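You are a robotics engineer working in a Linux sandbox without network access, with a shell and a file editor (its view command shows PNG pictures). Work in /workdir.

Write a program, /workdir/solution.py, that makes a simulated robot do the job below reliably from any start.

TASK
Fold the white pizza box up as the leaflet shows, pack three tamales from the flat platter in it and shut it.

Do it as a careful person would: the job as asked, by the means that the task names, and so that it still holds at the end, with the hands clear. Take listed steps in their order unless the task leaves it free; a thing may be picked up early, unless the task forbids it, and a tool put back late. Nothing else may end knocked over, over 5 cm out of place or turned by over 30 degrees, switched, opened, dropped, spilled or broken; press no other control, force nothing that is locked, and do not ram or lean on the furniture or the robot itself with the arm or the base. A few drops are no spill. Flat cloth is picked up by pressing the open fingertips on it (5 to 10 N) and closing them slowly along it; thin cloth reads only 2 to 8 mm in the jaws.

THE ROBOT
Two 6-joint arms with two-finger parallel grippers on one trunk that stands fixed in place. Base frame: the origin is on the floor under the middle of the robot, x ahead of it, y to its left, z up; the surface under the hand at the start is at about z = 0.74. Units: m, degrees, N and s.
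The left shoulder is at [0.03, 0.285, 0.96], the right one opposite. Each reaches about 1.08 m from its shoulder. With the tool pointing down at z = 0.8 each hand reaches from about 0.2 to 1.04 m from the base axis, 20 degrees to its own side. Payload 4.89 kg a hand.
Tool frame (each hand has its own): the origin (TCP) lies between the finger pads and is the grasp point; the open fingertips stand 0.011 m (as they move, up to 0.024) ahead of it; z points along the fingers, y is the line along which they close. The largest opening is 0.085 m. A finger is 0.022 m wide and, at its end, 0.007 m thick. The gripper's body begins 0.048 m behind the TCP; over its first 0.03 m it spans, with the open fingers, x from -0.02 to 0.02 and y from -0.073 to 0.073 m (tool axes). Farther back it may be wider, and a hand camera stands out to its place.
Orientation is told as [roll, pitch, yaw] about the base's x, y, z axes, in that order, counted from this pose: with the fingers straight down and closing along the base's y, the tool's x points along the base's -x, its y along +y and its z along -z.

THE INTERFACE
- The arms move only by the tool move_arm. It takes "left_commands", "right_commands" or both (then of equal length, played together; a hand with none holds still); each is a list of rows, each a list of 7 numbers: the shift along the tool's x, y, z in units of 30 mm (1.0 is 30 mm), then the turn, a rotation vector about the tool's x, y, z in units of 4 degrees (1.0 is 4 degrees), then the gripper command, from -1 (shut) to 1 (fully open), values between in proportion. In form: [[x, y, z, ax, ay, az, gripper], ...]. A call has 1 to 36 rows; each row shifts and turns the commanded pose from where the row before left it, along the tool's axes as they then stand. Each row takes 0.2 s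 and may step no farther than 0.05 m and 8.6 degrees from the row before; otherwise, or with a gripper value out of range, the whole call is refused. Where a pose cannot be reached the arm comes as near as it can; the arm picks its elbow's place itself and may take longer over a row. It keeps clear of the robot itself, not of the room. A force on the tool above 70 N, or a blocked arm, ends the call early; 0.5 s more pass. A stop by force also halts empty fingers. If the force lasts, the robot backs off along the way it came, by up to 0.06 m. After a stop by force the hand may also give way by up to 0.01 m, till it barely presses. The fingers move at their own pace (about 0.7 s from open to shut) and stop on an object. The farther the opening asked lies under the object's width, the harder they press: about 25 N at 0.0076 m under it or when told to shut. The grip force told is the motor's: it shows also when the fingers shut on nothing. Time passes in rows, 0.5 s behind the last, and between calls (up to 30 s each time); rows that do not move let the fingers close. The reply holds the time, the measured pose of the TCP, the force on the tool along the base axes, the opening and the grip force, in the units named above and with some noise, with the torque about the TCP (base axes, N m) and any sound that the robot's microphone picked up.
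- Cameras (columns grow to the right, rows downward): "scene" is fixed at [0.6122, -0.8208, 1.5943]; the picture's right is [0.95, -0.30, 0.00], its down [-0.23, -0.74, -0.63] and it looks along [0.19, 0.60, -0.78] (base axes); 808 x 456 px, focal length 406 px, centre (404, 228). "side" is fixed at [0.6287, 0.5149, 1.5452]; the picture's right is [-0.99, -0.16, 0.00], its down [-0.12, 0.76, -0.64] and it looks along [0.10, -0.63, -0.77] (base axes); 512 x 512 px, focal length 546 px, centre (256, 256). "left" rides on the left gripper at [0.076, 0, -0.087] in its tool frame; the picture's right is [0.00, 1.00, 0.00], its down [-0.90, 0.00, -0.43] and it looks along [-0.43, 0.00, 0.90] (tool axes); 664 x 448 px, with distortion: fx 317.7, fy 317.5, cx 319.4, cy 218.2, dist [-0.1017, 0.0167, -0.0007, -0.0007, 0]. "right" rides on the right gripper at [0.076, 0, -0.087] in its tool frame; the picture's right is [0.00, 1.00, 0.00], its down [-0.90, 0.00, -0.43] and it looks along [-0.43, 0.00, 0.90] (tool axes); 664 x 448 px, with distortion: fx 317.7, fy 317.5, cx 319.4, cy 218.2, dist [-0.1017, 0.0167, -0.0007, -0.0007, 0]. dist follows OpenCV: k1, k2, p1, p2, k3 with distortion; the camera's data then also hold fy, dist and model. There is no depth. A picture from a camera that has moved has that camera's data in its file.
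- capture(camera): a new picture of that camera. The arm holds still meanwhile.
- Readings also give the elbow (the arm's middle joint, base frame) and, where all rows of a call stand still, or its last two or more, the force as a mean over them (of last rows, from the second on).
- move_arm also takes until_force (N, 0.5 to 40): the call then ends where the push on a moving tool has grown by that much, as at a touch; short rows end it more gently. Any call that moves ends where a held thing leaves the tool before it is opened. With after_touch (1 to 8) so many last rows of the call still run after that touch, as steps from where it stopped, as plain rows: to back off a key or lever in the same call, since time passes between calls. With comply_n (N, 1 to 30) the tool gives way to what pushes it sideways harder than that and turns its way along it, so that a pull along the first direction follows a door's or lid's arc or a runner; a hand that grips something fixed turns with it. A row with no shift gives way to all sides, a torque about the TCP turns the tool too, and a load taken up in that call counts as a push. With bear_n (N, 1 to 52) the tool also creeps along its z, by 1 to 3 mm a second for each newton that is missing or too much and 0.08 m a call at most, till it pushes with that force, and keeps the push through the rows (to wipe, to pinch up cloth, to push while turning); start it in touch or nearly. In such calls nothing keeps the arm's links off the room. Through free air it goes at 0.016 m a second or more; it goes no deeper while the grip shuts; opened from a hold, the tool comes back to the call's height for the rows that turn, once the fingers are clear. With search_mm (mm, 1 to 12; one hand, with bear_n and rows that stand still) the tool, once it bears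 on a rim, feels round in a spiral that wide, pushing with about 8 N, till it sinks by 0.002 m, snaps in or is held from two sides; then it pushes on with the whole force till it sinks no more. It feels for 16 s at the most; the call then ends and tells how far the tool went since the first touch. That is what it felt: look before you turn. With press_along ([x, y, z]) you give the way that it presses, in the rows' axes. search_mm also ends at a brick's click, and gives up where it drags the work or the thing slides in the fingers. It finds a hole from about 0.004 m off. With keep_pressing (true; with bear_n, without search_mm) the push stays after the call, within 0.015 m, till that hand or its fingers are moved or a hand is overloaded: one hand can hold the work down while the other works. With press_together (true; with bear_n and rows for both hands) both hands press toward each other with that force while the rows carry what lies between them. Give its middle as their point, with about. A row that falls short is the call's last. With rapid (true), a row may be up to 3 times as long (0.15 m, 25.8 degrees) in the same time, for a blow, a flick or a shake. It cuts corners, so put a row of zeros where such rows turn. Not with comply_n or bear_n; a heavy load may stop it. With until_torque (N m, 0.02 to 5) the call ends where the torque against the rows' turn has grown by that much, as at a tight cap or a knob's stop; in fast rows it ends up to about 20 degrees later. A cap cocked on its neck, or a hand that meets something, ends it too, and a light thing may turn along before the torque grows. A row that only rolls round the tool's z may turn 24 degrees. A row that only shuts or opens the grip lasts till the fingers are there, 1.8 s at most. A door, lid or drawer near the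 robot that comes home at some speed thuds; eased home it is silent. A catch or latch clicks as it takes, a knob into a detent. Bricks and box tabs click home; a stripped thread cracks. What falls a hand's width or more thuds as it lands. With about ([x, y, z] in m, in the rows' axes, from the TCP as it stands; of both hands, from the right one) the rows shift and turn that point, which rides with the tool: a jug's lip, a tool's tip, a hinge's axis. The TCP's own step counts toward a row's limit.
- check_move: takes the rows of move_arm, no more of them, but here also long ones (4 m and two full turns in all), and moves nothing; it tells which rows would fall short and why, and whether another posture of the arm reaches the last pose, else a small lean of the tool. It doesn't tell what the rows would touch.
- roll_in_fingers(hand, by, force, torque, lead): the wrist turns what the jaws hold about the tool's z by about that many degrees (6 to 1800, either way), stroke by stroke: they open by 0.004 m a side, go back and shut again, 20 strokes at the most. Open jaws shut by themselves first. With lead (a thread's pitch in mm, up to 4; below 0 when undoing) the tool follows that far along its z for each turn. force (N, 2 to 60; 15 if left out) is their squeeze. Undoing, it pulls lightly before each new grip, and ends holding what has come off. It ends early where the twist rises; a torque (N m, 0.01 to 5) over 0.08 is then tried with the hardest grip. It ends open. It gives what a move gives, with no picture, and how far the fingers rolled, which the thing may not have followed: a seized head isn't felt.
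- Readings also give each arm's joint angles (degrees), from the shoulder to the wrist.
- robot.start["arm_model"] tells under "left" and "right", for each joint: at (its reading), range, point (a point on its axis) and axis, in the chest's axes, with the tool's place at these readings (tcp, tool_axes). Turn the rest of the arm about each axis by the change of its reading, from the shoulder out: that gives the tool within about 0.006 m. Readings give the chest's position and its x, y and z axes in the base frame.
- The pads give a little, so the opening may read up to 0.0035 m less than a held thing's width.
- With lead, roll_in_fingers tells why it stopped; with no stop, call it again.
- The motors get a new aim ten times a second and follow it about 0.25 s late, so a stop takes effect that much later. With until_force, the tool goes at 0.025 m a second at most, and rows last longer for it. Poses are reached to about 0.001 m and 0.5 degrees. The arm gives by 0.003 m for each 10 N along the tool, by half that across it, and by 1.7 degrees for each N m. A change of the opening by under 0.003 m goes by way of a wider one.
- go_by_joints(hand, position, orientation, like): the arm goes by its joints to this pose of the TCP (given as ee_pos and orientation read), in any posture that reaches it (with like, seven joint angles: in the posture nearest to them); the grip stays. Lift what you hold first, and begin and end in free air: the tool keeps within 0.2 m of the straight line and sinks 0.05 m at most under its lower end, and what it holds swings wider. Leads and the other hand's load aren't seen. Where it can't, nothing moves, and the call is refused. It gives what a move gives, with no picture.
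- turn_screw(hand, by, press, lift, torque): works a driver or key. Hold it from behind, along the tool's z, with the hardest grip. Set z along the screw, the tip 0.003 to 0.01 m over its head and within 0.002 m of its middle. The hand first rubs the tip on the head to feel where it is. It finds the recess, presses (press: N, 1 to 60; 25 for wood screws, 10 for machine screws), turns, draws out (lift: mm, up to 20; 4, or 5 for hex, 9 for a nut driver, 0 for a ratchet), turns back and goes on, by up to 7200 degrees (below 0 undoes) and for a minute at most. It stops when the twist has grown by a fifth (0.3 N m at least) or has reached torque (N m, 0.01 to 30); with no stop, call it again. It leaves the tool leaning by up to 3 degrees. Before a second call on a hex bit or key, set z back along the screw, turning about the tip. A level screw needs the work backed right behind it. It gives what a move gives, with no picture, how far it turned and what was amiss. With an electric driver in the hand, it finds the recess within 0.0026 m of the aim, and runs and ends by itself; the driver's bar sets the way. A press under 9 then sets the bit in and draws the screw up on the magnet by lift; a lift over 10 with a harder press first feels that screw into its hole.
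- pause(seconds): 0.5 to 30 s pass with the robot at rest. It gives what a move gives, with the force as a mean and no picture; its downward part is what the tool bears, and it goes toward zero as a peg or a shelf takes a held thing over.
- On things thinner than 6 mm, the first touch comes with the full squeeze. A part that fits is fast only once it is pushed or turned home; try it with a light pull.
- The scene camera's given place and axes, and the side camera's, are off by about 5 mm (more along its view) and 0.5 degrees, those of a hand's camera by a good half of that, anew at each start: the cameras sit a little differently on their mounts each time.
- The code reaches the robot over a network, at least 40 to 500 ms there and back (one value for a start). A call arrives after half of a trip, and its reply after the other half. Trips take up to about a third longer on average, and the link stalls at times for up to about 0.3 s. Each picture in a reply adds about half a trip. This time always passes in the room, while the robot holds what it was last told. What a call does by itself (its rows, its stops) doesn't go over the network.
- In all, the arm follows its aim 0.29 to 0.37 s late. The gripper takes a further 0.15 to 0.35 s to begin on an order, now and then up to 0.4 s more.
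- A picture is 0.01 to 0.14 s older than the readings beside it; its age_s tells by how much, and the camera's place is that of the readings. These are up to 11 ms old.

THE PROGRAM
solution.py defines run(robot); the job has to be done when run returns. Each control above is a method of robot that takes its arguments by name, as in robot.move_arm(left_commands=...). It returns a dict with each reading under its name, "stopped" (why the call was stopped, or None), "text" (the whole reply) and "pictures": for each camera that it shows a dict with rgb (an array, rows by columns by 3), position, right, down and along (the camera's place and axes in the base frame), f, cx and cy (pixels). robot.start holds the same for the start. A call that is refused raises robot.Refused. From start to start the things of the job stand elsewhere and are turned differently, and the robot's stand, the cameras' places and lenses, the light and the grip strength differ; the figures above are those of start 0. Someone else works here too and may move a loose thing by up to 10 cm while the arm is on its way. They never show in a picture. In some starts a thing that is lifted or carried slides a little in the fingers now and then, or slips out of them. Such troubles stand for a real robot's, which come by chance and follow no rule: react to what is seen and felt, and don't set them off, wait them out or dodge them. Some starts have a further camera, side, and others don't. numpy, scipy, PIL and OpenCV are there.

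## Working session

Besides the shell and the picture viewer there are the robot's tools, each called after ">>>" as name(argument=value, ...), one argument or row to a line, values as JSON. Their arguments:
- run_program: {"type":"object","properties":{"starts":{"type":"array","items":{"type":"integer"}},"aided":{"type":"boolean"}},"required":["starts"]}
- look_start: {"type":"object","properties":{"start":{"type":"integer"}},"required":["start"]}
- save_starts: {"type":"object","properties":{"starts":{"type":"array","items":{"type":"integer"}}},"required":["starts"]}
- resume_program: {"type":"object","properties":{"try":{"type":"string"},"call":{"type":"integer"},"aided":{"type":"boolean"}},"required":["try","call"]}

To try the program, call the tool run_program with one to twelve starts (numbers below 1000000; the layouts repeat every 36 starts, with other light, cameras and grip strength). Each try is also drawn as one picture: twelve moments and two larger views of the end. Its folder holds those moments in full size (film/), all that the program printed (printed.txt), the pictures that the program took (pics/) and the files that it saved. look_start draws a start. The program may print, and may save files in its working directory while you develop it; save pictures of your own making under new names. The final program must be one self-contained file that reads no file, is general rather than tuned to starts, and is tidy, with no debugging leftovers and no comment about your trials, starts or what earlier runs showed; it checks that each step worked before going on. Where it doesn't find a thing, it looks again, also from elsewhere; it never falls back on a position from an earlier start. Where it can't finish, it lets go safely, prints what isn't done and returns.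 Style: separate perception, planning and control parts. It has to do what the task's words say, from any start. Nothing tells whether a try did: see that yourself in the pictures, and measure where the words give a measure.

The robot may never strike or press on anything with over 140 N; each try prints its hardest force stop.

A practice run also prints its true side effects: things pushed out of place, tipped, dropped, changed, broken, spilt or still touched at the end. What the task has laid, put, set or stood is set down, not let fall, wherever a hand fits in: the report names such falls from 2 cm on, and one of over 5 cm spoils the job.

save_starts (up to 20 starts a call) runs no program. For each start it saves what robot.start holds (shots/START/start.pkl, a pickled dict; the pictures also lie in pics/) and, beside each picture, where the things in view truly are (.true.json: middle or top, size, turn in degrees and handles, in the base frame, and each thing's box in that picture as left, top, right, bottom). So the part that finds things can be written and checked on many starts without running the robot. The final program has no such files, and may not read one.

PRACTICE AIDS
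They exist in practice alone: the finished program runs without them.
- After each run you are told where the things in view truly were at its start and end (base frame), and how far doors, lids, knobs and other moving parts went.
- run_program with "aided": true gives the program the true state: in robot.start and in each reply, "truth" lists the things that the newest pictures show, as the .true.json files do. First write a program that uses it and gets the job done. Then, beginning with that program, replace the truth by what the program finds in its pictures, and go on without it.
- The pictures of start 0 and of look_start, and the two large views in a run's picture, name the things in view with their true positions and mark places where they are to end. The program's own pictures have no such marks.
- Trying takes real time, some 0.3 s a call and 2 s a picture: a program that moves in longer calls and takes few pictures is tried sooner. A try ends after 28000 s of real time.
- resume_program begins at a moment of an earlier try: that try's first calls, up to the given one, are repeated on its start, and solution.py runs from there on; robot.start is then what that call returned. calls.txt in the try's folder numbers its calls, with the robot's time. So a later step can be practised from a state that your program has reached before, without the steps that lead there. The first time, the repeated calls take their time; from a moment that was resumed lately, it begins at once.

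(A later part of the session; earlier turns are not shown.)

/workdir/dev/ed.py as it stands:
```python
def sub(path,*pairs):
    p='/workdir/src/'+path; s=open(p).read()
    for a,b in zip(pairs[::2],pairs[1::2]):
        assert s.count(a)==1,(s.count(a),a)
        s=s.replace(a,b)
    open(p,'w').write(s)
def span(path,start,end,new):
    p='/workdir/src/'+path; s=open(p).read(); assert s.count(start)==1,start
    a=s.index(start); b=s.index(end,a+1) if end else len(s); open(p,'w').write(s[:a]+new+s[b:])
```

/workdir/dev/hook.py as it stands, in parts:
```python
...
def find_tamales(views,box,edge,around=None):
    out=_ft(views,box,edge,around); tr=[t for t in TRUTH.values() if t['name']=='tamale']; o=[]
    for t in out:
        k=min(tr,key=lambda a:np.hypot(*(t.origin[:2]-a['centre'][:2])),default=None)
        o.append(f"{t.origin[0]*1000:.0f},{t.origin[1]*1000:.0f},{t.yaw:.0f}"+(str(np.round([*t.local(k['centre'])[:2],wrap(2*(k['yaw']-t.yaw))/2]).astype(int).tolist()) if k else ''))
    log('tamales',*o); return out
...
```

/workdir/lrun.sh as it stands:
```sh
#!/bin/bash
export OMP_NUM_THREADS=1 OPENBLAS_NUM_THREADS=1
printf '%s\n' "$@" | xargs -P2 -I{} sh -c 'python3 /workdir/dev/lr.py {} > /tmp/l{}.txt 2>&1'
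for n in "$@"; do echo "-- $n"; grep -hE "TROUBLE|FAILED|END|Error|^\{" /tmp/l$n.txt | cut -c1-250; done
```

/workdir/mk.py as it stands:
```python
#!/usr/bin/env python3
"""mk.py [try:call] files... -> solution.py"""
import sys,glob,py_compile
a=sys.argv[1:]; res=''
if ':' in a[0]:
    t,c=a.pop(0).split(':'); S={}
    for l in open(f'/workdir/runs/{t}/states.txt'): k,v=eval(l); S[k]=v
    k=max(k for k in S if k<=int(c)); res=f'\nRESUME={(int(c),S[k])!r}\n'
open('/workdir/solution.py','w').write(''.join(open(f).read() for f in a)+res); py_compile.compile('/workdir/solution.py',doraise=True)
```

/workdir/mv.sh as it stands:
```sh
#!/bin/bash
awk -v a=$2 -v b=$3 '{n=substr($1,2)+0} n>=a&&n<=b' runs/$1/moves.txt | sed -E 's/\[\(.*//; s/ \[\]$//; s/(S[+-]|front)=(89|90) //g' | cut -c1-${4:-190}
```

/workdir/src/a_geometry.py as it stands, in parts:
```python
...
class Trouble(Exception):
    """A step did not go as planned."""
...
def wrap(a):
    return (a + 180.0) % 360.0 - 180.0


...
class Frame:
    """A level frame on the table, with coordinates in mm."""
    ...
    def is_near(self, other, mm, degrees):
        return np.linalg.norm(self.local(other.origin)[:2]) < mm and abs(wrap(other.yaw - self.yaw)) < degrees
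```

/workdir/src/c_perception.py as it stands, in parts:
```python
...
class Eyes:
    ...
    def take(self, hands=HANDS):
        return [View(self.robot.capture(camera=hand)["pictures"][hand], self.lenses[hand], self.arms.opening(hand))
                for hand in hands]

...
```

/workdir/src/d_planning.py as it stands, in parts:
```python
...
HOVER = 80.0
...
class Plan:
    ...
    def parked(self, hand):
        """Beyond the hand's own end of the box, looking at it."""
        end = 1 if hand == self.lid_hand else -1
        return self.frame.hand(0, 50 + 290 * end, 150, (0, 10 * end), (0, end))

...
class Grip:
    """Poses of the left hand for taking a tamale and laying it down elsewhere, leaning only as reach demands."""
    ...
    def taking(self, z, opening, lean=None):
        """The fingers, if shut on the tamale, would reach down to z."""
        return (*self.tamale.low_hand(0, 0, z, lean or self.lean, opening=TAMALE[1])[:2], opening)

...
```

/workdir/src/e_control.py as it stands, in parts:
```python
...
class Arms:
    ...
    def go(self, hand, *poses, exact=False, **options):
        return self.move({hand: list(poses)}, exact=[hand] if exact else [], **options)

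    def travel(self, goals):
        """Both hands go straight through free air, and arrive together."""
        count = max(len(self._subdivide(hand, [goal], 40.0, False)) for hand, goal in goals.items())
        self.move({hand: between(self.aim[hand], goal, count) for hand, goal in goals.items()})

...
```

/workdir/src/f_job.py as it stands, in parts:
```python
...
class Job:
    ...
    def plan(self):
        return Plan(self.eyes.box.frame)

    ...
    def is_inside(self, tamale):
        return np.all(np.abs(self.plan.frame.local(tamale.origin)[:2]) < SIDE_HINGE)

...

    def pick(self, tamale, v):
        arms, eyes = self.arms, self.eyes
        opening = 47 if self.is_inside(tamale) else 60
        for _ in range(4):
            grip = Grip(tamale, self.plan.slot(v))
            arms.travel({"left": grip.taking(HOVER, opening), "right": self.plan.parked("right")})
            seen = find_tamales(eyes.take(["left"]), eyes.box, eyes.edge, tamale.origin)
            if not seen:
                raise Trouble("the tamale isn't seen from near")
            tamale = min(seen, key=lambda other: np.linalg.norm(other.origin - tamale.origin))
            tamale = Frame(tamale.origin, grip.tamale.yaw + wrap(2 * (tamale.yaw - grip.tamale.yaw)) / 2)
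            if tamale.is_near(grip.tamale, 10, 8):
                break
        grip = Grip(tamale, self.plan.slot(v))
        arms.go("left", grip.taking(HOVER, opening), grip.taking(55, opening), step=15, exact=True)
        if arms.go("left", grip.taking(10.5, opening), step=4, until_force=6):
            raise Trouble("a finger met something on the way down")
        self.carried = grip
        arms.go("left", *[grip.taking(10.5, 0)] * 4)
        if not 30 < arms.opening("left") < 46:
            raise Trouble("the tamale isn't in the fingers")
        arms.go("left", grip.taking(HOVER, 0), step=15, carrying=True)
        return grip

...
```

```bash
cd /workdir; for r in runs/032_*; do echo == $r $(grep -c look $r/log.txt) $(grep tamales $r/log.txt | tail -1 | cut -d' ' -f4-); grep -E "TROUBLE|left the" $r/log.txt | cut -c1-140; done; ./mv.sh 032_start490 17 21; sed -n '/third tamale/,/shutting/p' runs/032_start527/log.txt | grep -v stopped | cut -c1-170; n=$(grep -m1 "TROUBLE a finger" runs/032_start527/log.txt | cut -d' ' -f1 | tr -d '#'); awk -v a=$((n-3)) -v b=$((n+3)) '{k=substr($1,2)+0} k>=a&&k<=b' runs/032_start527/moves.txt | sed -E 's/(S[+-]|E[+-]+|W[+-]|top|inner|front|flap)=[0-9]+ //g' | cut -c1-260
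```

```text
== runs/032_start193 43 721,-138,-2[4, -1, 1] 725,-37,-1[4, 3, 0] 724,-83,-2[5, 0, 1]
== runs/032_start230 46 671,-140,-1[-2, 0, 1] 675,-38,-2[-3, 4, 2] 674,-85,-1[-3, 1, 1]
#142 271s {'stopped': 'stopped in row 10 (left hand): the held thing left the tool; the commanded pose is now the measured one', 'stopped in
== runs/032_start267 46 721,-42,-0[4, 2, -1] 725,-136,-1[3, -2, 0] 723,-89,-3[3, 1, 0]
== runs/032_start305 46 725,-138,1[-3, -1, 0] 729,-32,-3[-5, 2, 2] 725,-80,-0[-5, 0, 1]
== runs/032_start342 46 719,-141,-1[3, 1, 1] 724,-42,-1[1, 5, 0] 722,-85,-0[3, 3, 1]
== runs/032_start379 45 732,-138,1[-7, -1, -2] 731,-79,1[-6, -2, 0] 734,-33,-1[-6, 1, 0]
== runs/032_start416 45 721,-140,-1[-2, 0, 0] 720,-81,0[-3, -2, 0] 722,-36,-1[-2, 1, 0]
#137 274s {'stopped': 'stopped in row 8 (left hand): the held thing left the tool; the commanded pose is now the measured one', 'stopped in 
== runs/032_start453 45 671,-148,-3[4, -2, 2] 674,-50,-2[2, 2, 1] 669,-97,-2[4, 1, 2]
== runs/032_start490 47 670,-36,1[3, 1, 0] 669,-89,-0[3, 2, 1] 666,-143,-2[3, 0, 1]
#20 33s TROUBLE stopped in row 11 (right hand): the force on the tool passed its limit at 70 N (the readings are from after the stop); the c
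== runs/032_start527 50 668,-37,-0[4, 1, 0] 667,-90,-3[3, 2, 3] 667,-139,-2[4, 0, 2]
#276 545s TROUBLE a finger met something on the way down | 670,-80,180 flap=50 W-=94 W+=93 E--=90 S-=89 front=90 top=82 inner=97
== runs/032_start564 45 670,-137,-1[-2, -1, 0] 675,-35,-3[-4, 2, 2] 671,-82,-1[-3, -1, 0]
== runs/032_start601 46 673,-31,0[-2, 0, 1] 675,-138,-0[-2, -1, 0] 673,-84,0[-3, 0, 0]
#18 28s L[795, -181, 777] F[0, 0, 0] o0.0 R[782, -436, 775] F[1, 0, 0] o0.1 793,-225,177  
#19 30s L[795, -183, 769] F[-5, 7, 16] o0.0 R[782, -436, 768] F[-4, 1, 18] o0.1 793,-225,177  
#20 33s L[733, -158, 769] F[1, 1, 1] o0.0 R[728, -412, 769] F[1, 0, 2] o0.1 754,-208,177  
#21 35s L[735, -126, 841] F[1, 0, -1] o0.0 R[728, -412, 769] F[0, 0, 0] o0.1 754,-209,177  
#269 527s == packing the third tamale
#272 533s look 669,-80,180 err[0.7, 0.3, -0.0] n313 s0.73 d0.4 top=92(82) inner=88(97)
#272 533s tamales 669,-37,-1[3, 1, 1] 666,-92,-3[4, 1, 2] 917,138,86[-2, -1, -1]
#274 540s tamales 917,138,85[-2, -1, 0]
#276 545s TROUBLE a finger met something on the way down | 670,-80,180 flap=50 W-=94 W+=93 E--=90 S-=89 front=90 top=82 inner=97
#282 557s look 669,-80,179 err[0.4, 0.3, -0.1] n308 s0.72 d0.4 top=92(82) inner=88(97)
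#282 557s == packing the third tamale
#285 559s look 669,-80,179 err[0.4, 0.2, -0.1] n309 s0.72 d0.4 top=92(82) inner=88(97)
#285 559s tamales 669,-37,-0[3, 1, 0] 666,-92,-3[4, 1, 2] 890,151,84[-2, -2, 1]
#287 567s tamales 890,151,85[-2, -1, 0]
#295 582s look 669,-79,179 err[0.3, -0.9, -0.1] n199 s0.88 d0.6 top=92(82) inner=88(97)
#304 596s look 670,-80,179 err[0.3, 0.2, -0.1] n302 s0.71 d0.4 top=92(82) inner=88(97)
#304 596s tamales 668,-37,-0[4, 1, 0] 667,-90,-3[3, 2, 3] 667,-139,-2[4, 0, 2]
#304 596s == shutting the box
#273 540s L[915, 141, 840] F[1, 0, 0] o59.9 R[668, -425, 912] F[0, 0, 0] o0.1 670,-80,180 [(672, -36, 754, 0.0, 0), (670, -91, 754, -1.0, 0), (918, 136, 759, -95.0, 0)]
#275 543s L[917, 139, 817] F[1, 0, 0] o59.9 R[668, -425, 912] F[0, 0, 0] o0.1 670,-80,180 [(672, -36, 754, 0.0, 0), (670, -91, 754, -1.0, 0), (890, 149, 759, -95.0, 0)]
#276 545s L[918, 139, 790] F[0, 0, 1] o59.9 R[668, -425, 912] F[0, 0, 0] o0.1 670,-80,180 [(672, -36, 754, 0.0, 0), (670, -91, 754, -1.0, 0), (891, 149, 759, -95.0, 0)]
#277 547s L[917, 141, 870] F[0, 1, 0] o59.9 R[668, -425, 912] F[1, 0, 0] o0.1 670,-80,180 [(672, -36, 754, 0.0, 0), (670, -91, 754, -1.0, 0), (891, 149, 759, -95.0, 0)]
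#278 549s L[916, 141, 870] F[0, 0, -1] o59.9 R[666, -438, 990] F[0, 0, 0] o0.1 670,-80,180 [(672, -36, 754, 0.0, 0), (670, -91, 754, -1.0, 0), (891, 149, 759, -95.0, 0)]
#279 553s L[660, 224, 1080] F[0, 0, 1] o59.9 R[659, -518, 1080] F[1, 0, 0] o0.1 670,-80,180 [(672, -36, 754, 0.0, 0), (670, -91, 754, -1.0, 0), (891, 149, 759, -95.0, 0)]
```

```bash
cd /workdir && for r in runs/032_*; do n=$(grep -m1 heard $r/log.txt | cut -d' ' -f1 | tr -d '#'); echo "${r:14} $(awk -v a=$((n-1)) -v b=$((n+3)) '{k=substr($1,2)+0} k>=a&&k<=b' $r/moves.txt | sed -E 's/.*R\[[0-9]+, (-?[0-9]+), ([0-9]+)\] F\[-?[0-9]+, (-?[0-9]+), (-?[0-9]+)\] o[0-9.]+ [0-9]+,(-?[0-9]+).*top=([0-9]+).*/\1\/\5 z\2 F\3,\4 t\6 |/' | tr '\n' ' ')"; done | cut -c1-200
```

```text
193 -86/-163 z818 F-2,23 t74 | -87/-163 z817 F-4,32 t81 | -88/-163 z816 F-5,42 t85 | -86/-164 z830 F0,0 t86 | -211/-164 z872 F0,0 t86 | 
230 -94/-167 z819 F0,12 t73 | -94/-167 z817 F-2,25 t80 | -95/-167 z816 F-5,35 t84 | -93/-168 z829 F0,0 t84 | -219/-168 z870 F1,0 t84 | 
267 -92/-165 z817 F-2,21 t72 | -93/-165 z815 F-3,28 t85 | -94/-165 z814 F-6,38 t95 | -90/-166 z829 F0,0 t95 | -217/-166 z872 F0,0 t95 | 
305 -95/-168 z818 F-2,25 t69 | -96/-168 z815 F-4,29 t91 | -96/-168 z814 F-7,40 t95 | -94/-168 z829 F0,0 t95 | -219/-169 z873 F-1,0 t95 | 
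342 -95/-167 z817 F-3,23 t75 | -95/-167 z814 F-4,30 t90 | -96/-167 z814 F-4,39 t95 | -94/-167 z830 F-1,-1 t95 | -218/-167 z870 F1,1 t95 | 
379 -95/-168 z816 F-4,32 t77 | -96/-168 z815 F-5,43 t85 | -94/-168 z830 F0,0 t87 | -219/-169 z873 F-1,-1 t87 | -424/-81 z914 F0,0 t87 | 
416 -95/-168 z818 F-2,23 t73 | -96/-168 z815 F-5,28 t89 | -97/-168 z814 F-5,38 t94 | -95/-168 z829 F0,0 t94 | -222/-168 z874 F0,0 t94 | 
453 -120/-194 z829 F0,0 t76 | -120/-194 z818 F-1,12 t81 | -121/-194 z816 F-3,23 t85 | -122/-194 z815 F-3,34 t92 | -120/-194 z828 F0,0 t93 | 
490 -100/-174 z818 F-3,13 t79 | -102/-174 z817 F-2,24 t82 | -102/-175 z815 F-5,33 t90 | -100/-176 z829 F0,0 t91 | -225/-176 z869 F0,-1 t91 | 
527 -96/-169 z818 F-2,25 t73 | -97/-169 z816 F-1,35 t80 | -97/-170 z816 F-5,46 t81 | -97/-170 z829 F0,0 t82 | -223/-170 z873 F0,0 t82 | 
564 -97/-169 z818 F-2,10 t77 | -98/-169 z816 F-5,20 t81 | -99/-169 z814 F-5,28 t90 | -96/-170 z830 F0,0 t90 | -222/-170 z870 F1,0 t90 | 
601 -101/-174 z818 F-1,8 t76 | -101/-174 z816 F-4,21 t81 | -102/-174 z814 F-4,30 t93 | -100/-174 z828 F-1,0 t94 | -224/-174 z871 F2,1 t94 | 
```

```bash
cd /workdir && python3 - <<'EOF'
exec(open('/workdir/dev/ed.py').read())
span('f_job.py','    def pick(self','        if arms.go("left", grip.taking(10.5','''    def sight(self, grip):
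        """Where the tamale that the left hand is over now lies."""
        eyes, aimed = self.eyes, grip.tamale
        seen = find_tamales(eyes.take(["left"]), eyes.box, eyes.edge, aimed.origin)
        if not seen:
            raise Trouble("the tamale isn't seen from near")
        tamale = min(seen, key=lambda other: np.linalg.norm(other.origin - aimed.origin))
        return Frame(tamale.origin, aimed.yaw + wrap(2 * (tamale.yaw - aimed.yaw)) / 2)

    def pick(self, tamale, v):
        """Comes over the tamale in two stages, with a look at each, and lifts it; returns the grip."""
        arms, slot = self.arms, self.plan.slot(v)
        opening = 47 if self.is_inside(tamale) else 60
        for _ in range(4):
            grip = Grip(tamale, slot)
            arms.travel({"left": grip.taking(HOVER, opening), "right": self.plan.parked("right")})
            tamale = self.sight(grip)
            if tamale.is_near(grip.tamale, 10, 8):
                grip = Grip(tamale, slot)
                arms.go("left", grip.taking(HOVER, opening), grip.taking(55, opening), step=15, exact=True)
                tamale = self.sight(grip)
                if tamale.is_near(grip.tamale, 12, 10):
                    break
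                arms.go("left", grip.taking(HOVER, opening))
        else:
            raise Trouble("the tamale isn't where the hand comes")
''')
EOF
./mk.py src/*.py dev/hook.py; ./lrun.sh 0:9:11; grep tamales /tmp/l0:9:11.txt | cut -c1-150
```

```text
-- 0:9:11
#66 407s END 671,-110,-180 S+=90 S-=90 E++=90 E+-=90 E-+=90 E--=90 front=90 top=90 inner=90 W+=92 W-=91 flap=45
{} {'left': 21, 'right': 63}
#3 325s tamales 725,112,137[-1, 1, 0] 780,163,131[-1, 1, 0] 835,215,135[0, 1, 1]
#5 328s tamales 727,109,137[2, 0, 0] 838,214,136[2, 2, 0] 780,166,134[-3, 3, -3]
#7 330s tamales 727,109,137[3, 0, 0] 838,214,140[2, 2, -4] 779,167,134[-4, 3, -3]
#22 351s tamales 667,-69,0[0, 1, 0] 780,163,130[-1, 1, 1] 835,215,136[-1, 1, 0]
#25 352s tamales 667,-69,0[0, 1, 0] 780,163,131[-1, 1, 0] 835,215,136[0, 1, 0]
#27 355s tamales 782,160,131[3, 0, 0] 834,218,139[-4, 2, -3]
#29 357s tamales 782,160,131[3, 0, 0] 834,219,139[-4, 3, -3]
#44 378s tamales 836,215,136[0, 1, 0] 669,-117,-0[0, -2, 0] 667,-69,0[0, 2, 0]
#47 380s tamales 836,215,136[0, 1, 0] 669,-117,-0[0, -2, 0] 667,-69,0[0, 2, 0]
#49 382s tamales 837,212,136[2, 0, 0]
#51 385s tamales 837,212,136[3, 0, 0]
#66 407s tamales 667,-69,-0[0, 2, 0] 669,-166,-0[-1, -3, 0] 669,-118,-0[0, -1, 0]
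```

>>> run_program(
  starts=[638,675,712,750,787,824,861,898,935,938,965,972],
  aided=true,
)

```text
start 638: the program ran to its end; ended at 615 s after 306 calls; force stops 0; side effects: none; picture: runs/033_start638/film.png
truly, at the start (base frame, m): white pizza box middle [0.794, -0.102, 0.741], turned -174.0 degrees; tamale middle [0.952, 0.258, 0.759], turned 119.0 degrees; white pizza box inside top [0.794, -0.104, 0.743], turned -174.0 degrees; tamale middle [0.888, 0.219, 0.759], turned 125.0 degrees; tamale middle [1.016, 0.296, 0.759], turned 124.0 degrees; white pizza box right side middle [0.681, -0.114, 0.741], turned to -0.0 degrees (shut 90.0, open 0.0); white pizza box right front ear middle [0.67, 0.003, 0.741], turned to -0.0 degrees (shut 90.0, open 0.0); white pizza box right back ear middle [0.694, -0.231, 0.741], turned to 0.0 degrees (shut 90.0, open 0.0); white pizza box inner wall middle [0.776, 0.075, 0.741], turned to -0.0 degrees (shut 90.0, open 0.0); white pizza box wall top middle [0.779, 0.045, 0.741], turned to -0.0 degrees (shut 90.0, open 0.0); white pizza box front wall middle [0.782, 0.016, 0.741], turned to -0.0 degrees (shut 90.0, open 0.0); white pizza box back wall middle [0.806, -0.22, 0.741], turned to -0.0 degrees (shut 90.0, open 0.0); white pizza box right lid wing middle [0.716, -0.346, 0.741], turned to 0.0 degrees (shut 90.0, open 0.0); flat platter middle [0.952, 0.258, 0.744], turned 121.0 degrees
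truly, at the end (base frame, m): white pizza box middle [0.766, -0.085, 0.741], turned 179.0 degrees; tamale middle [0.77, -0.037, 0.754], turned 179.0 degrees; white pizza box inside top [0.766, -0.087, 0.743], turned 179.0 degrees; tamale middle [0.766, -0.088, 0.754], turned 179.0 degrees; tamale middle [0.764, -0.144, 0.754], turned 180.0 degrees; white pizza box right back ear middle [0.707, -0.173, 0.768], turned to 89.5 degrees (shut 90.0, open 0.0); white pizza box wall top middle [0.766, 0.003, 0.795], turned to 84.6 degrees (shut 90.0, open 0.0); white pizza box back wall middle [0.765, -0.178, 0.768], turned to 87.8 degrees (shut 90.0, open 0.0); white pizza box front wall middle [0.767, 0.007, 0.768], turned to 89.5 degrees (shut 90.0, open 0.0); white pizza box inner wall middle [0.766, 0.0, 0.769], turned to 94.7 degrees (shut 90.0, open 0.0); white pizza box lid flap middle [0.766, -0.005, 0.767], turned to 85.7 degrees (shut 90.0, open 0.0); white pizza box lid middle [0.766, -0.092, 0.792], turned to 94.0 degrees (shut 90.0, open 0.0); white pizza box left back ear middle [0.822, -0.174, 0.768], turned to 89.7 degrees (shut 90.0, open 0.0); white pizza box right lid wing middle [0.684, -0.089, 0.771], turned to 91.9 degrees (shut 90.0, open 0.0); white pizza box right side middle [0.679, -0.084, 0.768], turned to 89.6 degrees (shut 90.0, open 0.0); white pizza box left front ear middle [0.824, 0.003, 0.768], turned to 89.6 degrees (shut 90.0, open 0.0)
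truly, parts that move: white pizza box right side turns from 90 (shut) to 0 (open) degrees: -0 at the start, -0 to 152.2 on the way, 89.6 at the end; white pizza box right front ear turns from 90 (shut) to 0 (open) degrees: -0 at the start, -49.1 to 159.4 on the way, 89.6 at the end; white pizza box right back ear turns from 90 (shut) to 0 (open) degrees: 0 at the start, -49.1 to 159 on the way, 89.5 at the end; white pizza box inner wall turns from 90 (shut) to 0 (open) degrees: -0 at the start, -0 to 109.3 on the way, 94.7 at the end; white pizza box wall top turns from 90 (shut) to 0 (open) degrees: -0 at the start, -0 to 97.4 on the way, 84.6 at the end; white pizza box front wall turns from 90 (shut) to 0 (open) degrees: -0 at the start, -0 to 90 on the way, 89.5 at the end; white pizza box back wall turns from 90 (shut) to 0 (open) degrees: -0 at the start, -1.1 to 90.5 on the way, 87.8 at the end; white pizza box right lid wing turns from 90 (shut) to 0 (open) degrees: 0 at the start, 0 to 158.6 on the way, 91.9 at the end
The box is folded, packed and shut.

start 675: the program ran to its end; ended at 670 s after 318 calls; force stops 0; side effects: none; picture: runs/033_start675/film.png
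truly, at the start (base frame, m): white pizza box middle [0.771, -0.14, 0.741], turned -180.0 degrees; tamale middle [0.808, 0.215, 0.759], turned 32.0 degrees; white pizza box inside top [0.771, -0.142, 0.743], turned -180.0 degrees; tamale middle [0.767, 0.277, 0.759], turned 38.0 degrees; tamale middle [0.85, 0.152, 0.759], turned 37.0 degrees; white pizza box right back ear middle [0.659, -0.258, 0.741], turned to 0.0 degrees (shut 90.0, open 0.0); white pizza box right side middle [0.658, -0.141, 0.741], turned to 0.0 degrees (shut 90.0, open 0.0); white pizza box back wall middle [0.772, -0.258, 0.741], turned to -0.0 degrees (shut 90.0, open 0.0); white pizza box right lid wing middle [0.67, -0.376, 0.741], turned to 0.0 degrees (shut 90.0, open 0.0); white pizza box lid middle [0.772, -0.371, 0.741], turned to 0.0 degrees (shut 90.0, open 0.0); flat platter middle [0.808, 0.215, 0.744], turned 34.0 degrees; white pizza box left back ear middle [0.885, -0.257, 0.741], turned to 0.0 degrees (shut 90.0, open 0.0); white pizza box right front ear middle [0.657, -0.023, 0.741], turned to -0.0 degrees (shut 90.0, open 0.0); white pizza box left lid wing middle [0.875, -0.374, 0.741], turned to 0.0 degrees (shut 90.0, open 0.0); white pizza box lid flap middle [0.773, -0.48, 0.741], turned to 0.0 degrees (shut 90.0, open 0.0); white pizza box left side middle [0.884, -0.139, 0.741], turned to 0.0 degrees (shut 90.0, open 0.0)
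truly, at the end (base frame, m): white pizza box middle [0.723, -0.089, 0.741], turned 179.0 degrees; tamale middle [0.728, -0.041, 0.754], turned 0.0 degrees; white pizza box inside top [0.723, -0.091, 0.743], turned 179.0 degrees; tamale middle [0.726, -0.089, 0.754], turned 1.0 degrees; white pizza box wall top middle [0.724, -0.001, 0.795], turned to 81.9 degrees (shut 90.0, open 0.0); white pizza box right back ear middle [0.665, -0.177, 0.768], turned to 89.7 degrees (shut 90.0, open 0.0); white pizza box back wall middle [0.722, -0.182, 0.768], turned to 87.7 degrees (shut 90.0, open 0.0); white pizza box right front ear middle [0.667, 0.0, 0.768], turned to 89.6 degrees (shut 90.0, open 0.0); white pizza box front wall middle [0.724, 0.003, 0.768], turned to 89.5 degrees (shut 90.0, open 0.0); white pizza box inner wall middle [0.724, -0.004, 0.769], turned to 97.3 degrees (shut 90.0, open 0.0); white pizza box lid flap middle [0.724, -0.009, 0.767], turned to 85.8 degrees (shut 90.0, open 0.0); white pizza box left back ear middle [0.78, -0.178, 0.768], turned to 89.7 degrees (shut 90.0, open 0.0); white pizza box lid middle [0.723, -0.096, 0.792], turned to 93.9 degrees (shut 90.0, open 0.0); white pizza box left front ear middle [0.782, -0.001, 0.768], turned to 89.6 degrees (shut 90.0, open 0.0); flat platter middle [0.808, 0.215, 0.744], turned 34.0 degrees; white pizza box right lid wing middle [0.642, -0.092, 0.771], turned to 92.1 degrees (shut 90.0, open 0.0)
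truly, parts that move: white pizza box right back ear turns from 90 (shut) to 0 (open) degrees: 0 at the start, -51.7 to 160.8 on the way, 89.7 at the end; white pizza box right side turns from 90 (shut) to 0 (open) degrees: 0 at the start, 0 to 152.9 on the way, 89.6 at the end; white pizza box back wall turns from 90 (shut) to 0 (open) degrees: -0 at the start, -0.9 to 90.5 on the way, 87.7 at the end; white pizza box right lid wing turns from 90 (shut) to 0 (open) degrees: 0 at the start, 0 to 163.3 on the way, 92.1 at the end; white pizza box lid turns from 90 (shut) to 0 (open) degrees: 0 at the start, -1.4 to 93.9 on the way, 93.9 at the end; white pizza box left back ear turns from 90 (shut) to 0 (open) degrees: 0 at the start, -27.3 to 158.1 on the way, 89.7 at the end; white pizza box right front ear turns from 90 (shut) to 0 (open) degrees: -0 at the start, -51.7 to 158.2 on the way, 89.6 at the end; white pizza box left lid wing turns from 90 (shut) to 0 (open) degrees: 0 at the start, 0 to 161.9 on the way, 94.3 at the end
The box is folded, packed and shut.

start 712: the program ran to its end; ended at 623 s after 312 calls; force stops 0; side effects: none; picture: runs/033_start712/film.png
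truly, at the start (base frame, m): white pizza box middle [0.775, -0.2, 0.741], turned 172.0 degrees; tamale middle [0.703, 0.108, 0.759], turned -18.0 degrees; white pizza box inside top [0.775, -0.201, 0.743], turned 172.0 degrees; tamale middle [0.757, 0.248, 0.759], turned -17.0 degrees; tamale middle [0.73, 0.178, 0.759], turned -23.0 degrees; white pizza box right back ear middle [0.646, -0.3, 0.741], turned to 0.0 degrees (shut 90.0, open 0.0); white pizza box right side middle [0.663, -0.183, 0.741], turned to 0.0 degrees (shut 90.0, open 0.0); white pizza box right lid wing middle [0.639, -0.417, 0.741], turned to 0.0 degrees (shut 90.0, open 0.0); flat platter middle [0.73, 0.178, 0.744], turned -21.0 degrees; white pizza box back wall middle [0.758, -0.317, 0.741], turned to -0.0 degrees (shut 90.0, open 0.0); white pizza box lid middle [0.742, -0.429, 0.741], turned to 0.0 degrees (shut 90.0, open 0.0); white pizza box right front ear middle [0.68, -0.067, 0.741], turned to -0.0 degrees (shut 90.0, open 0.0); white pizza box left back ear middle [0.87, -0.332, 0.741], turned to 0.0 degrees (shut 90.0, open 0.0); white pizza box lid flap middle [0.726, -0.536, 0.741], turned to 0.0 degrees (shut 90.0, open 0.0); white pizza box front wall middle [0.792, -0.083, 0.741], turned to -0.0 degrees (shut 90.0, open 0.0); white pizza box left lid wing middle [0.843, -0.447, 0.741], turned to 0.0 degrees (shut 90.0, open 0.0)
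truly, at the end (base frame, m): white pizza box middle [0.666, -0.095, 0.741], turned 179.0 degrees; tamale middle [0.673, -0.05, 0.754], turned -2.0 degrees; white pizza box inside top [0.666, -0.097, 0.743], turned 179.0 degrees; tamale middle [0.67, -0.1, 0.754], turned -1.0 degrees; tamale middle [0.67, -0.154, 0.754], turned -2.0 degrees; white pizza box wall top middle [0.668, -0.007, 0.795], turned to 88.3 degrees (shut 90.0, open 0.0); white pizza box back wall middle [0.664, -0.188, 0.768], turned to 87.8 degrees (shut 90.0, open 0.0); white pizza box right back ear middle [0.606, -0.182, 0.768], turned to 89.6 degrees (shut 90.0, open 0.0); white pizza box left back ear middle [0.721, -0.185, 0.768], turned to 89.6 degrees (shut 90.0, open 0.0); flat platter middle [0.73, 0.178, 0.744], turned -21.0 degrees; white pizza box front wall middle [0.668, -0.003, 0.768], turned to 89.5 degrees (shut 90.0, open 0.0); white pizza box lid middle [0.666, -0.102, 0.792], turned to 94.0 degrees (shut 90.0, open 0.0); white pizza box inner wall middle [0.668, -0.011, 0.769], turned to 91.0 degrees (shut 90.0, open 0.0); white pizza box right front ear middle [0.61, -0.006, 0.768], turned to 89.6 degrees (shut 90.0, open 0.0); white pizza box lid flap middle [0.668, -0.015, 0.767], turned to 85.8 degrees (shut 90.0, open 0.0); white pizza box left front ear middle [0.725, -0.008, 0.768], turned to 89.6 degrees (shut 90.0, open 0.0)
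truly, parts that move: white pizza box right back ear turns from 90 (shut) to 0 (open) degrees: 0 at the start, -50 to 161.6 on the way, 89.6 at the end; white pizza box right side turns from 90 (shut) to 0 (open) degrees: 0 at the start, 0 to 152.4 on the way, 89.6 at the end; white pizza box right lid wing turns from 90 (shut) to 0 (open) degrees: 0 at the start, 0 to 162.2 on the way, 91.8 at the end; white pizza box back wall turns from 90 (shut) to 0 (open) degrees: -0 at the start, -1.1 to 90.5 on the way, 87.8 at the end; white pizza box lid turns from 90 (shut) to 0 (open) degrees: 0 at the start, -1.4 to 94 on the way, 94 at the end; white pizza box right front ear turns from 90 (shut) to 0 (open) degrees: -0 at the start, -50.1 to 157.7 on the way, 89.6 at the end; white pizza box left back ear turns from 90 (shut) to 0 (open) degrees: 0 at the start, -27.9 to 156.3 on the way, 89.6 at the end; white pizza box lid flap turns from 90 (shut) to 0 (open) degrees: 0 at the start, 0 to 105.1 on the way, 85.8 at the end
The box is folded, packed and shut.

start 750: the program ran to its end; ended at 748 s after 343 calls; force stops 0; side effects: none; picture: runs/033_start750/film.png
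truly, at the start (base frame, m): white pizza box middle [0.835, -0.236, 0.741], turned 176.0 degrees; tamale middle [0.847, 0.149, 0.759], turned -42.0 degrees; white pizza box inside top [0.835, -0.238, 0.743], turned 176.0 degrees; tamale middle [0.799, 0.092, 0.759], turned -37.0 degrees; tamale middle [0.895, 0.207, 0.759], turned -36.0 degrees; white pizza box right side middle [0.723, -0.228, 0.741], turned to 0.0 degrees (shut 90.0, open 0.0); white pizza box right back ear middle [0.715, -0.346, 0.741], turned to 0.0 degrees (shut 90.0, open 0.0); white pizza box right front ear middle [0.731, -0.111, 0.741], turned to -0.0 degrees (shut 90.0, open 0.0); white pizza box back wall middle [0.827, -0.354, 0.741], turned to -0.0 degrees (shut 90.0, open 0.0); white pizza box right lid wing middle [0.717, -0.463, 0.741], turned to 0.0 degrees (shut 90.0, open 0.0); white pizza box front wall middle [0.844, -0.118, 0.741], turned to -0.0 degrees (shut 90.0, open 0.0); white pizza box wall top middle [0.846, -0.088, 0.741], turned to -0.0 degrees (shut 90.0, open 0.0); white pizza box inner wall middle [0.848, -0.059, 0.741], turned to -0.0 degrees (shut 90.0, open 0.0); white pizza box lid middle [0.819, -0.467, 0.741], turned to 0.0 degrees (shut 90.0, open 0.0); white pizza box left side middle [0.948, -0.244, 0.741], turned to 0.0 degrees (shut 90.0, open 0.0); flat platter middle [0.847, 0.149, 0.744], turned -40.0 degrees
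truly, at the end (base frame, m): white pizza box middle [0.676, -0.094, 0.741], turned -180.0 degrees; tamale middle [0.679, -0.049, 0.754], turned 1.0 degrees; white pizza box inside top [0.676, -0.096, 0.743], turned -180.0 degrees; tamale middle [0.679, -0.096, 0.754], turned 1.0 degrees; tamale middle [0.68, -0.153, 0.754], turned 1.0 degrees; white pizza box wall top middle [0.676, -0.006, 0.794], turned to 91.8 degrees (shut 90.0, open 0.0); white pizza box back wall middle [0.677, -0.187, 0.768], turned to 87.7 degrees (shut 90.0, open 0.0); white pizza box right back ear middle [0.62, -0.183, 0.768], turned to 89.5 degrees (shut 90.0, open 0.0); white pizza box left back ear middle [0.734, -0.183, 0.768], turned to 89.5 degrees (shut 90.0, open 0.0); white pizza box front wall middle [0.676, -0.003, 0.768], turned to 89.5 degrees (shut 90.0, open 0.0); white pizza box inner wall middle [0.676, -0.01, 0.768], turned to 87.4 degrees (shut 90.0, open 0.0); white pizza box right front ear middle [0.619, -0.006, 0.768], turned to 89.6 degrees (shut 90.0, open 0.0); white pizza box lid middle [0.676, -0.102, 0.791], turned to 94.2 degrees (shut 90.0, open 0.0); white pizza box lid flap middle [0.676, -0.014, 0.767], turned to 85.6 degrees (shut 90.0, open 0.0); white pizza box left front ear middle [0.733, -0.006, 0.768], turned to 89.6 degrees (shut 90.0, open 0.0); white pizza box right lid wing middle [0.595, -0.099, 0.771], turned to 92.2 degrees (shut 90.0, open 0.0)
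truly, parts that move: white pizza box right side turns from 90 (shut) to 0 (open) degrees: 0 at the start, 0 to 156.4 on the way, 90.3 at the end; white pizza box right back ear turns from 90 (shut) to 0 (open) degrees: 0 at the start, -63.6 to 160.7 on the way, 89.5 at the end; white pizza box right front ear turns from 90 (shut) to 0 (open) degrees: -0 at the start, -63.6 to 159.7 on the way, 89.6 at the end; white pizza box back wall turns from 90 (shut) to 0 (open) degrees: -0 at the start, -1.1 to 90.5 on the way, 87.7 at the end; white pizza box right lid wing turns from 90 (shut) to 0 (open) degrees: 0 at the start, 0 to 161.4 on the way, 92.2 at the end; white pizza box front wall turns from 90 (shut) to 0 (open) degrees: -0 at the start, -0 to 89.9 on the way, 89.5 at the end; white pizza box wall top turns from 90 (shut) to 0 (open) degrees: -0 at the start, -0 to 97.4 on the way, 91.8 at the end; white pizza box inner wall turns from 90 (shut) to 0 (open) degrees: -0 at the start, -1.6 to 109.3 on the way, 87.4 at the end
The box is folded, packed and shut.

start 787: the program ran to its end; ended at 734 s after 328 calls; force stops 0; side effects: none; picture: runs/033_start787/film.png
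truly, at the start (base frame, m): white pizza box middle [0.736, -0.179, 0.741], turned -170.0 degrees; tamale middle [0.851, 0.2, 0.759], turned -164.0 degrees; white pizza box inside top [0.736, -0.181, 0.743], turned -170.0 degrees; tamale middle [0.828, 0.272, 0.759], turned -159.0 degrees; tamale middle [0.875, 0.129, 0.759], turned -158.0 degrees; white pizza box right side middle [0.624, -0.2, 0.741], turned to 0.0 degrees (shut 90.0, open 0.0); white pizza box right front ear middle [0.603, -0.084, 0.741], turned to -0.0 degrees (shut 90.0, open 0.0); white pizza box right back ear middle [0.646, -0.315, 0.741], turned to 0.0 degrees (shut 90.0, open 0.0); white pizza box front wall middle [0.714, -0.063, 0.741], turned to -0.0 degrees (shut 90.0, open 0.0); flat platter middle [0.851, 0.2, 0.744], turned -162.0 degrees; white pizza box back wall middle [0.757, -0.296, 0.741], turned to -0.0 degrees (shut 90.0, open 0.0); white pizza box wall top middle [0.709, -0.034, 0.741], turned to -0.0 degrees (shut 90.0, open 0.0); white pizza box right lid wing middle [0.677, -0.429, 0.741], turned to 0.0 degrees (shut 90.0, open 0.0); white pizza box inner wall middle [0.703, -0.005, 0.741], turned to -0.0 degrees (shut 90.0, open 0.0); white pizza box lid middle [0.778, -0.407, 0.741], turned to 0.0 degrees (shut 90.0, open 0.0); white pizza box left side middle [0.847, -0.159, 0.741], turned to 0.0 degrees (shut 90.0, open 0.0)
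truly, at the end (base frame, m): white pizza box middle [0.67, -0.084, 0.741], turned 179.0 degrees; tamale middle [0.673, -0.033, 0.754], turned 179.0 degrees; white pizza box inside top [0.67, -0.086, 0.743], turned 179.0 degrees; tamale middle [0.672, -0.082, 0.754], turned 179.0 degrees; tamale middle [0.672, -0.141, 0.754], turned 179.0 degrees; white pizza box wall top middle [0.671, 0.005, 0.794], turned to 91.7 degrees (shut 90.0, open 0.0); white pizza box back wall middle [0.668, -0.177, 0.768], turned to 87.8 degrees (shut 90.0, open 0.0); white pizza box right back ear middle [0.611, -0.171, 0.768], turned to 89.8 degrees (shut 90.0, open 0.0); white pizza box left back ear middle [0.726, -0.173, 0.768], turned to 89.5 degrees (shut 90.0, open 0.0); white pizza box front wall middle [0.671, 0.008, 0.768], turned to 89.5 degrees (shut 90.0, open 0.0); white pizza box inner wall middle [0.671, 0.001, 0.768], turned to 87.6 degrees (shut 90.0, open 0.0); white pizza box lid flap middle [0.671, -0.004, 0.766], turned to 85.4 degrees (shut 90.0, open 0.0); white pizza box left front ear middle [0.728, 0.004, 0.768], turned to 89.6 degrees (shut 90.0, open 0.0); white pizza box lid middle [0.67, -0.091, 0.791], turned to 94.3 degrees (shut 90.0, open 0.0); white pizza box right lid wing middle [0.588, -0.087, 0.77], turned to 91.7 degrees (shut 90.0, open 0.0); white pizza box left lid wing middle [0.75, -0.089, 0.77], turned to 94.0 degrees (shut 90.0, open 0.0)
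truly, parts that move: white pizza box right side turns from 90 (shut) to 0 (open) degrees: 0 at the start, 0 to 156.8 on the way, 90.6 at the end; white pizza box right front ear turns from 90 (shut) to 0 (open) degrees: -0 at the start, -64.9 to 160.2 on the way, 89.6 at the end; white pizza box right back ear turns from 90 (shut) to 0 (open) degrees: 0 at the start, -64.8 to 163.6 on the way, 89.8 at the end; white pizza box front wall turns from 90 (shut) to 0 (open) degrees: -0 at the start, -0 to 90 on the way, 89.5 at the end; white pizza box back wall turns from 90 (shut) to 0 (open) degrees: -0 at the start, -1.3 to 90.5 on the way, 87.8 at the end; white pizza box wall top turns from 90 (shut) to 0 (open) degrees: -0 at the start, -0 to 97.5 on the way, 91.7 at the end; white pizza box right lid wing turns from 90 (shut) to 0 (open) degrees: 0 at the start, 0 to 162 on the way, 91.7 at the end; white pizza box inner wall turns from 90 (shut) to 0 (open) degrees: -0 at the start, -1.6 to 110.2 on the way, 87.6 at the end
The box is folded, packed and shut.

start 824: the program ran to its end; ended at 665 s after 328 calls; force stops 0; side effects: none; picture: runs/033_start824/film.png
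truly, at the start (base frame, m): white pizza box middle [0.775, -0.036, 0.741], turned -148.0 degrees; tamale middle [0.908, 0.3, 0.759], turned -170.0 degrees; white pizza box inside top [0.776, -0.038, 0.743], turned -148.0 degrees; tamale middle [0.917, 0.226, 0.759], turned -175.0 degrees; tamale middle [0.926, 0.151, 0.759], turned -169.0 degrees; white pizza box right side middle [0.679, -0.096, 0.741], turned to 0.0 degrees (shut 90.0, open 0.0); white pizza box right back ear middle [0.742, -0.196, 0.741], turned to 0.0 degrees (shut 90.0, open 0.0); white pizza box right front ear middle [0.617, 0.003, 0.741], turned to -0.0 degrees (shut 90.0, open 0.0); white pizza box back wall middle [0.838, -0.136, 0.741], turned to -0.0 degrees (shut 90.0, open 0.0); white pizza box right lid wing middle [0.813, -0.29, 0.741], turned to 0.0 degrees (shut 90.0, open 0.0); white pizza box front wall middle [0.712, 0.064, 0.741], turned to -0.0 degrees (shut 90.0, open 0.0); white pizza box wall top middle [0.696, 0.089, 0.741], turned to -0.0 degrees (shut 90.0, open 0.0); white pizza box inner wall middle [0.681, 0.114, 0.741], turned to -0.0 degrees (shut 90.0, open 0.0); white pizza box lid middle [0.898, -0.232, 0.741], turned to 0.0 degrees (shut 90.0, open 0.0); white pizza box left side middle [0.871, 0.024, 0.741], turned to 0.0 degrees (shut 90.0, open 0.0); white pizza box left back ear middle [0.933, -0.076, 0.741], turned to 0.0 degrees (shut 90.0, open 0.0)
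truly, at the end (base frame, m): white pizza box middle [0.717, -0.093, 0.741], turned 179.0 degrees; tamale middle [0.719, -0.041, 0.754], turned 179.0 degrees; white pizza box inside top [0.717, -0.095, 0.743], turned 179.0 degrees; tamale middle [0.717, -0.092, 0.754], turned 180.0 degrees; tamale middle [0.718, -0.151, 0.754], turned 179.0 degrees; white pizza box right back ear middle [0.658, -0.18, 0.768], turned to 89.5 degrees (shut 90.0, open 0.0); white pizza box wall top middle [0.72, -0.004, 0.795], turned to 84.1 degrees (shut 90.0, open 0.0); white pizza box back wall middle [0.715, -0.185, 0.768], turned to 87.7 degrees (shut 90.0, open 0.0); white pizza box left back ear middle [0.773, -0.183, 0.768], turned to 89.7 degrees (shut 90.0, open 0.0); white pizza box right front ear middle [0.662, -0.003, 0.768], turned to 89.6 degrees (shut 90.0, open 0.0); white pizza box lid middle [0.717, -0.1, 0.792], turned to 94.0 degrees (shut 90.0, open 0.0); white pizza box front wall middle [0.72, -0.001, 0.768], turned to 89.5 degrees (shut 90.0, open 0.0); white pizza box inner wall middle [0.72, -0.008, 0.769], turned to 95.1 degrees (shut 90.0, open 0.0); white pizza box lid flap middle [0.719, -0.013, 0.767], turned to 85.8 degrees (shut 90.0, open 0.0); white pizza box right lid wing middle [0.636, -0.095, 0.771], turned to 92.2 degrees (shut 90.0, open 0.0); white pizza box left front ear middle [0.777, -0.006, 0.768], turned to 89.6 degrees (shut 90.0, open 0.0)
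truly, parts that move: white pizza box right side turns from 90 (shut) to 0 (open) degrees: 0 at the start, 0 to 155.1 on the way, 89.9 at the end; white pizza box right back ear turns from 90 (shut) to 0 (open) degrees: 0 at the start, -59.4 to 160.4 on the way, 89.5 at the end; white pizza box right front ear turns from 90 (shut) to 0 (open) degrees: -0 at the start, -59.4 to 161.9 on the way, 89.6 at the end; white pizza box back wall turns from 90 (shut) to 0 (open) degrees: -0 at the start, -1 to 90.5 on the way, 87.7 at the end; white pizza box right lid wing turns from 90 (shut) to 0 (open) degrees: 0 at the start, 0 to 163.1 on the way, 92.2 at the end; white pizza box front wall turns from 90 (shut) to 0 (open) degrees: -0 at the start, -0 to 90 on the way, 89.5 at the end; white pizza box wall top turns from 90 (shut) to 0 (open) degrees: -0 at the start, -0 to 97.3 on the way, 84.1 at the end; white pizza box inner wall turns from 90 (shut) to 0 (open) degrees: -0 at the start, -0.2 to 109.5 on the way, 95.1 at the end
The box is folded, packed and shut.

start 861: the program ran to its end; ended at 819 s after 353 calls; force stops 0; side effects: none; picture: runs/033_start861/film.png
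truly, at the start (base frame, m): white pizza box middle [0.74, -0.155, 0.741], turned -178.0 degrees; tamale middle [0.783, 0.27, 0.759], turned -125.0 degrees; white pizza box inside top [0.74, -0.157, 0.743], turned -178.0 degrees; tamale middle [0.901, 0.178, 0.759], turned -124.0 degrees; tamale middle [0.842, 0.224, 0.759], turned -130.0 degrees; white pizza box back wall middle [0.743, -0.273, 0.741], turned to -0.0 degrees (shut 90.0, open 0.0); white pizza box right back ear middle [0.631, -0.276, 0.741], turned to 0.0 degrees (shut 90.0, open 0.0); white pizza box right side middle [0.627, -0.158, 0.741], turned to 0.0 degrees (shut 90.0, open 0.0); white pizza box lid middle [0.746, -0.386, 0.741], turned to 0.0 degrees (shut 90.0, open 0.0); white pizza box right lid wing middle [0.644, -0.392, 0.741], turned to 0.0 degrees (shut 90.0, open 0.0); white pizza box left back ear middle [0.856, -0.27, 0.741], turned to 0.0 degrees (shut 90.0, open 0.0); white pizza box left side middle [0.854, -0.152, 0.741], turned to 0.0 degrees (shut 90.0, open 0.0); flat platter middle [0.842, 0.224, 0.744], turned -128.0 degrees; white pizza box front wall middle [0.737, -0.037, 0.741], turned to -0.0 degrees (shut 90.0, open 0.0); white pizza box right front ear middle [0.624, -0.041, 0.741], turned to -0.0 degrees (shut 90.0, open 0.0); white pizza box left lid wing middle [0.849, -0.387, 0.741], turned to 0.0 degrees (shut 90.0, open 0.0)
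truly, at the end (base frame, m): white pizza box middle [0.669, -0.089, 0.741], turned 180.0 degrees; tamale middle [0.67, -0.046, 0.754], turned 180.0 degrees; white pizza box inside top [0.668, -0.091, 0.743], turned 180.0 degrees; tamale middle [0.669, -0.088, 0.754], turned -180.0 degrees; tamale middle [0.669, -0.147, 0.754], turned 180.0 degrees; white pizza box wall top middle [0.669, -0.001, 0.795], turned to 88.7 degrees (shut 90.0, open 0.0); white pizza box back wall middle [0.668, -0.182, 0.768], turned to 87.7 degrees (shut 90.0, open 0.0); white pizza box right back ear middle [0.611, -0.177, 0.768], turned to 89.6 degrees (shut 90.0, open 0.0); white pizza box front wall middle [0.669, 0.003, 0.768], turned to 89.5 degrees (shut 90.0, open 0.0); white pizza box left back ear middle [0.725, -0.178, 0.768], turned to 89.6 degrees (shut 90.0, open 0.0); white pizza box inner wall middle [0.669, -0.004, 0.769], turned to 90.6 degrees (shut 90.0, open 0.0); white pizza box right front ear middle [0.612, 0.0, 0.768], turned to 89.6 degrees (shut 90.0, open 0.0); white pizza box lid flap middle [0.669, -0.009, 0.768], turned to 86.1 degrees (shut 90.0, open 0.0); white pizza box left front ear middle [0.726, -0.001, 0.768], turned to 89.6 degrees (shut 90.0, open 0.0); white pizza box lid middle [0.668, -0.096, 0.792], turned to 93.7 degrees (shut 90.0, open 0.0); white pizza box right lid wing middle [0.587, -0.093, 0.772], turned to 92.0 degrees (shut 90.0, open 0.0)
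truly, parts that move: white pizza box back wall turns from 90 (shut) to 0 (open) degrees: -0 at the start, -0.6 to 90.5 on the way, 87.7 at the end; white pizza box right back ear turns from 90 (shut) to 0 (open) degrees: 0 at the start, -45.8 to 160.3 on the way, 89.6 at the end; white pizza box right side turns from 90 (shut) to 0 (open) degrees: 0 at the start, 0 to 151.3 on the way, 89.5 at the end; white pizza box lid turns from 90 (shut) to 0 (open) degrees: 0 at the start, -1.3 to 93.7 on the way, 93.7 at the end; white pizza box right lid wing turns from 90 (shut) to 0 (open) degrees: 0 at the start, 0 to 161.1 on the way, 92 at the end; white pizza box left back ear turns from 90 (shut) to 0 (open) degrees: 0 at the start, -27.9 to 155.9 on the way, 89.6 at the end; white pizza box left side turns from 90 (shut) to 0 (open) degrees: 0 at the start, 0 to 146.8 on the way, 89.5 at the end; white pizza box front wall turns from 90 (shut) to 0 (open) degrees: -0 at the start, -0 to 90.3 on the way, 89.5 at the end
Trouble in packing the third tamale: a finger met something on the way down
Trouble in packing the third tamale: a finger met something on the way down
The box is folded, packed and shut.

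start 898: the program ran to its end; ended at 665 s after 325 calls; force stops 0; side effects: none; picture: runs/033_start898/film.png
truly, at the start (base frame, m): white pizza box middle [0.789, -0.215, 0.741], turned 166.0 degrees; tamale middle [0.829, 0.145, 0.759], turned 85.0 degrees; white pizza box inside top [0.789, -0.217, 0.743], turned 166.0 degrees; tamale middle [0.755, 0.154, 0.759], turned 80.0 degrees; tamale middle [0.681, 0.164, 0.759], turned 86.0 degrees; white pizza box right lid wing middle [0.633, -0.418, 0.741], turned to 0.0 degrees (shut 90.0, open 0.0); white pizza box right back ear middle [0.651, -0.302, 0.741], turned to 0.0 degrees (shut 90.0, open 0.0); white pizza box lid middle [0.734, -0.44, 0.741], turned to 0.0 degrees (shut 90.0, open 0.0); white pizza box back wall middle [0.761, -0.33, 0.741], turned to -0.0 degrees (shut 90.0, open 0.0); white pizza box lid flap middle [0.708, -0.545, 0.741], turned to 0.0 degrees (shut 90.0, open 0.0); white pizza box right side middle [0.679, -0.188, 0.741], turned to 0.0 degrees (shut 90.0, open 0.0); white pizza box left lid wing middle [0.833, -0.468, 0.741], turned to 0.0 degrees (shut 90.0, open 0.0); white pizza box left back ear middle [0.871, -0.356, 0.741], turned to 0.0 degrees (shut 90.0, open 0.0); flat platter middle [0.755, 0.154, 0.744], turned 82.0 degrees; white pizza box left side middle [0.899, -0.242, 0.741], turned to 0.0 degrees (shut 90.0, open 0.0); white pizza box right front ear middle [0.708, -0.074, 0.741], turned to -0.0 degrees (shut 90.0, open 0.0)
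truly, at the end (base frame, m): white pizza box middle [0.666, -0.091, 0.741], turned 179.0 degrees; tamale middle [0.665, -0.042, 0.754], turned -180.0 degrees; white pizza box inside top [0.666, -0.092, 0.743], turned 179.0 degrees; tamale middle [0.663, -0.093, 0.754], turned 179.0 degrees; tamale middle [0.664, -0.149, 0.754], turned 179.0 degrees; white pizza box wall top middle [0.667, -0.002, 0.795], turned to 87.7 degrees (shut 90.0, open 0.0); white pizza box back wall middle [0.664, -0.183, 0.768], turned to 87.8 degrees (shut 90.0, open 0.0); white pizza box right back ear middle [0.607, -0.178, 0.768], turned to 89.6 degrees (shut 90.0, open 0.0); white pizza box left back ear middle [0.722, -0.18, 0.768], turned to 89.6 degrees (shut 90.0, open 0.0); white pizza box front wall middle [0.667, 0.001, 0.768], turned to 89.5 degrees (shut 90.0, open 0.0); flat platter middle [0.755, 0.154, 0.744], turned 82.0 degrees; white pizza box inner wall middle [0.667, -0.006, 0.769], turned to 91.5 degrees (shut 90.0, open 0.0); white pizza box lid middle [0.666, -0.098, 0.792], turned to 94.2 degrees (shut 90.0, open 0.0); white pizza box right front ear middle [0.61, -0.001, 0.768], turned to 89.6 degrees (shut 90.0, open 0.0); white pizza box lid flap middle [0.667, -0.011, 0.767], turned to 85.6 degrees (shut 90.0, open 0.0); white pizza box left front ear middle [0.725, -0.003, 0.768], turned to 89.6 degrees (shut 90.0, open 0.0)
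truly, parts that move: white pizza box right lid wing turns from 90 (shut) to 0 (open) degrees: 0 at the start, 0 to 161.9 on the way, 92.2 at the end; white pizza box right back ear turns from 90 (shut) to 0 (open) degrees: 0 at the start, -54.3 to 159.2 on the way, 89.6 at the end; white pizza box lid turns from 90 (shut) to 0 (open) degrees: 0 at the start, -1.4 to 94.2 on the way, 94.2 at the end; white pizza box back wall turns from 90 (shut) to 0 (open) degrees: -0 at the start, -0.8 to 90.5 on the way, 87.8 at the end; white pizza box lid flap turns from 90 (shut) to 0 (open) degrees: 0 at the start, 0 to 105.2 on the way, 85.6 at the end; white pizza box right side turns from 90 (shut) to 0 (open) degrees: 0 at the start, 0 to 153.6 on the way, 89.6 at the end; white pizza box left lid wing turns from 90 (shut) to 0 (open) degrees: 0 at the start, 0 to 160.9 on the way, 93.7 at the end; white pizza box left back ear turns from 90 (shut) to 0 (open) degrees: 0 at the start, -28 to 158 on the way, 89.6 at the end
The box is folded, packed and shut.

start 935: the program ran to its end; ended at 708 s after 327 calls; force stops 1, the hardest at 70 N; side effects: none; picture: runs/033_start935/film.png
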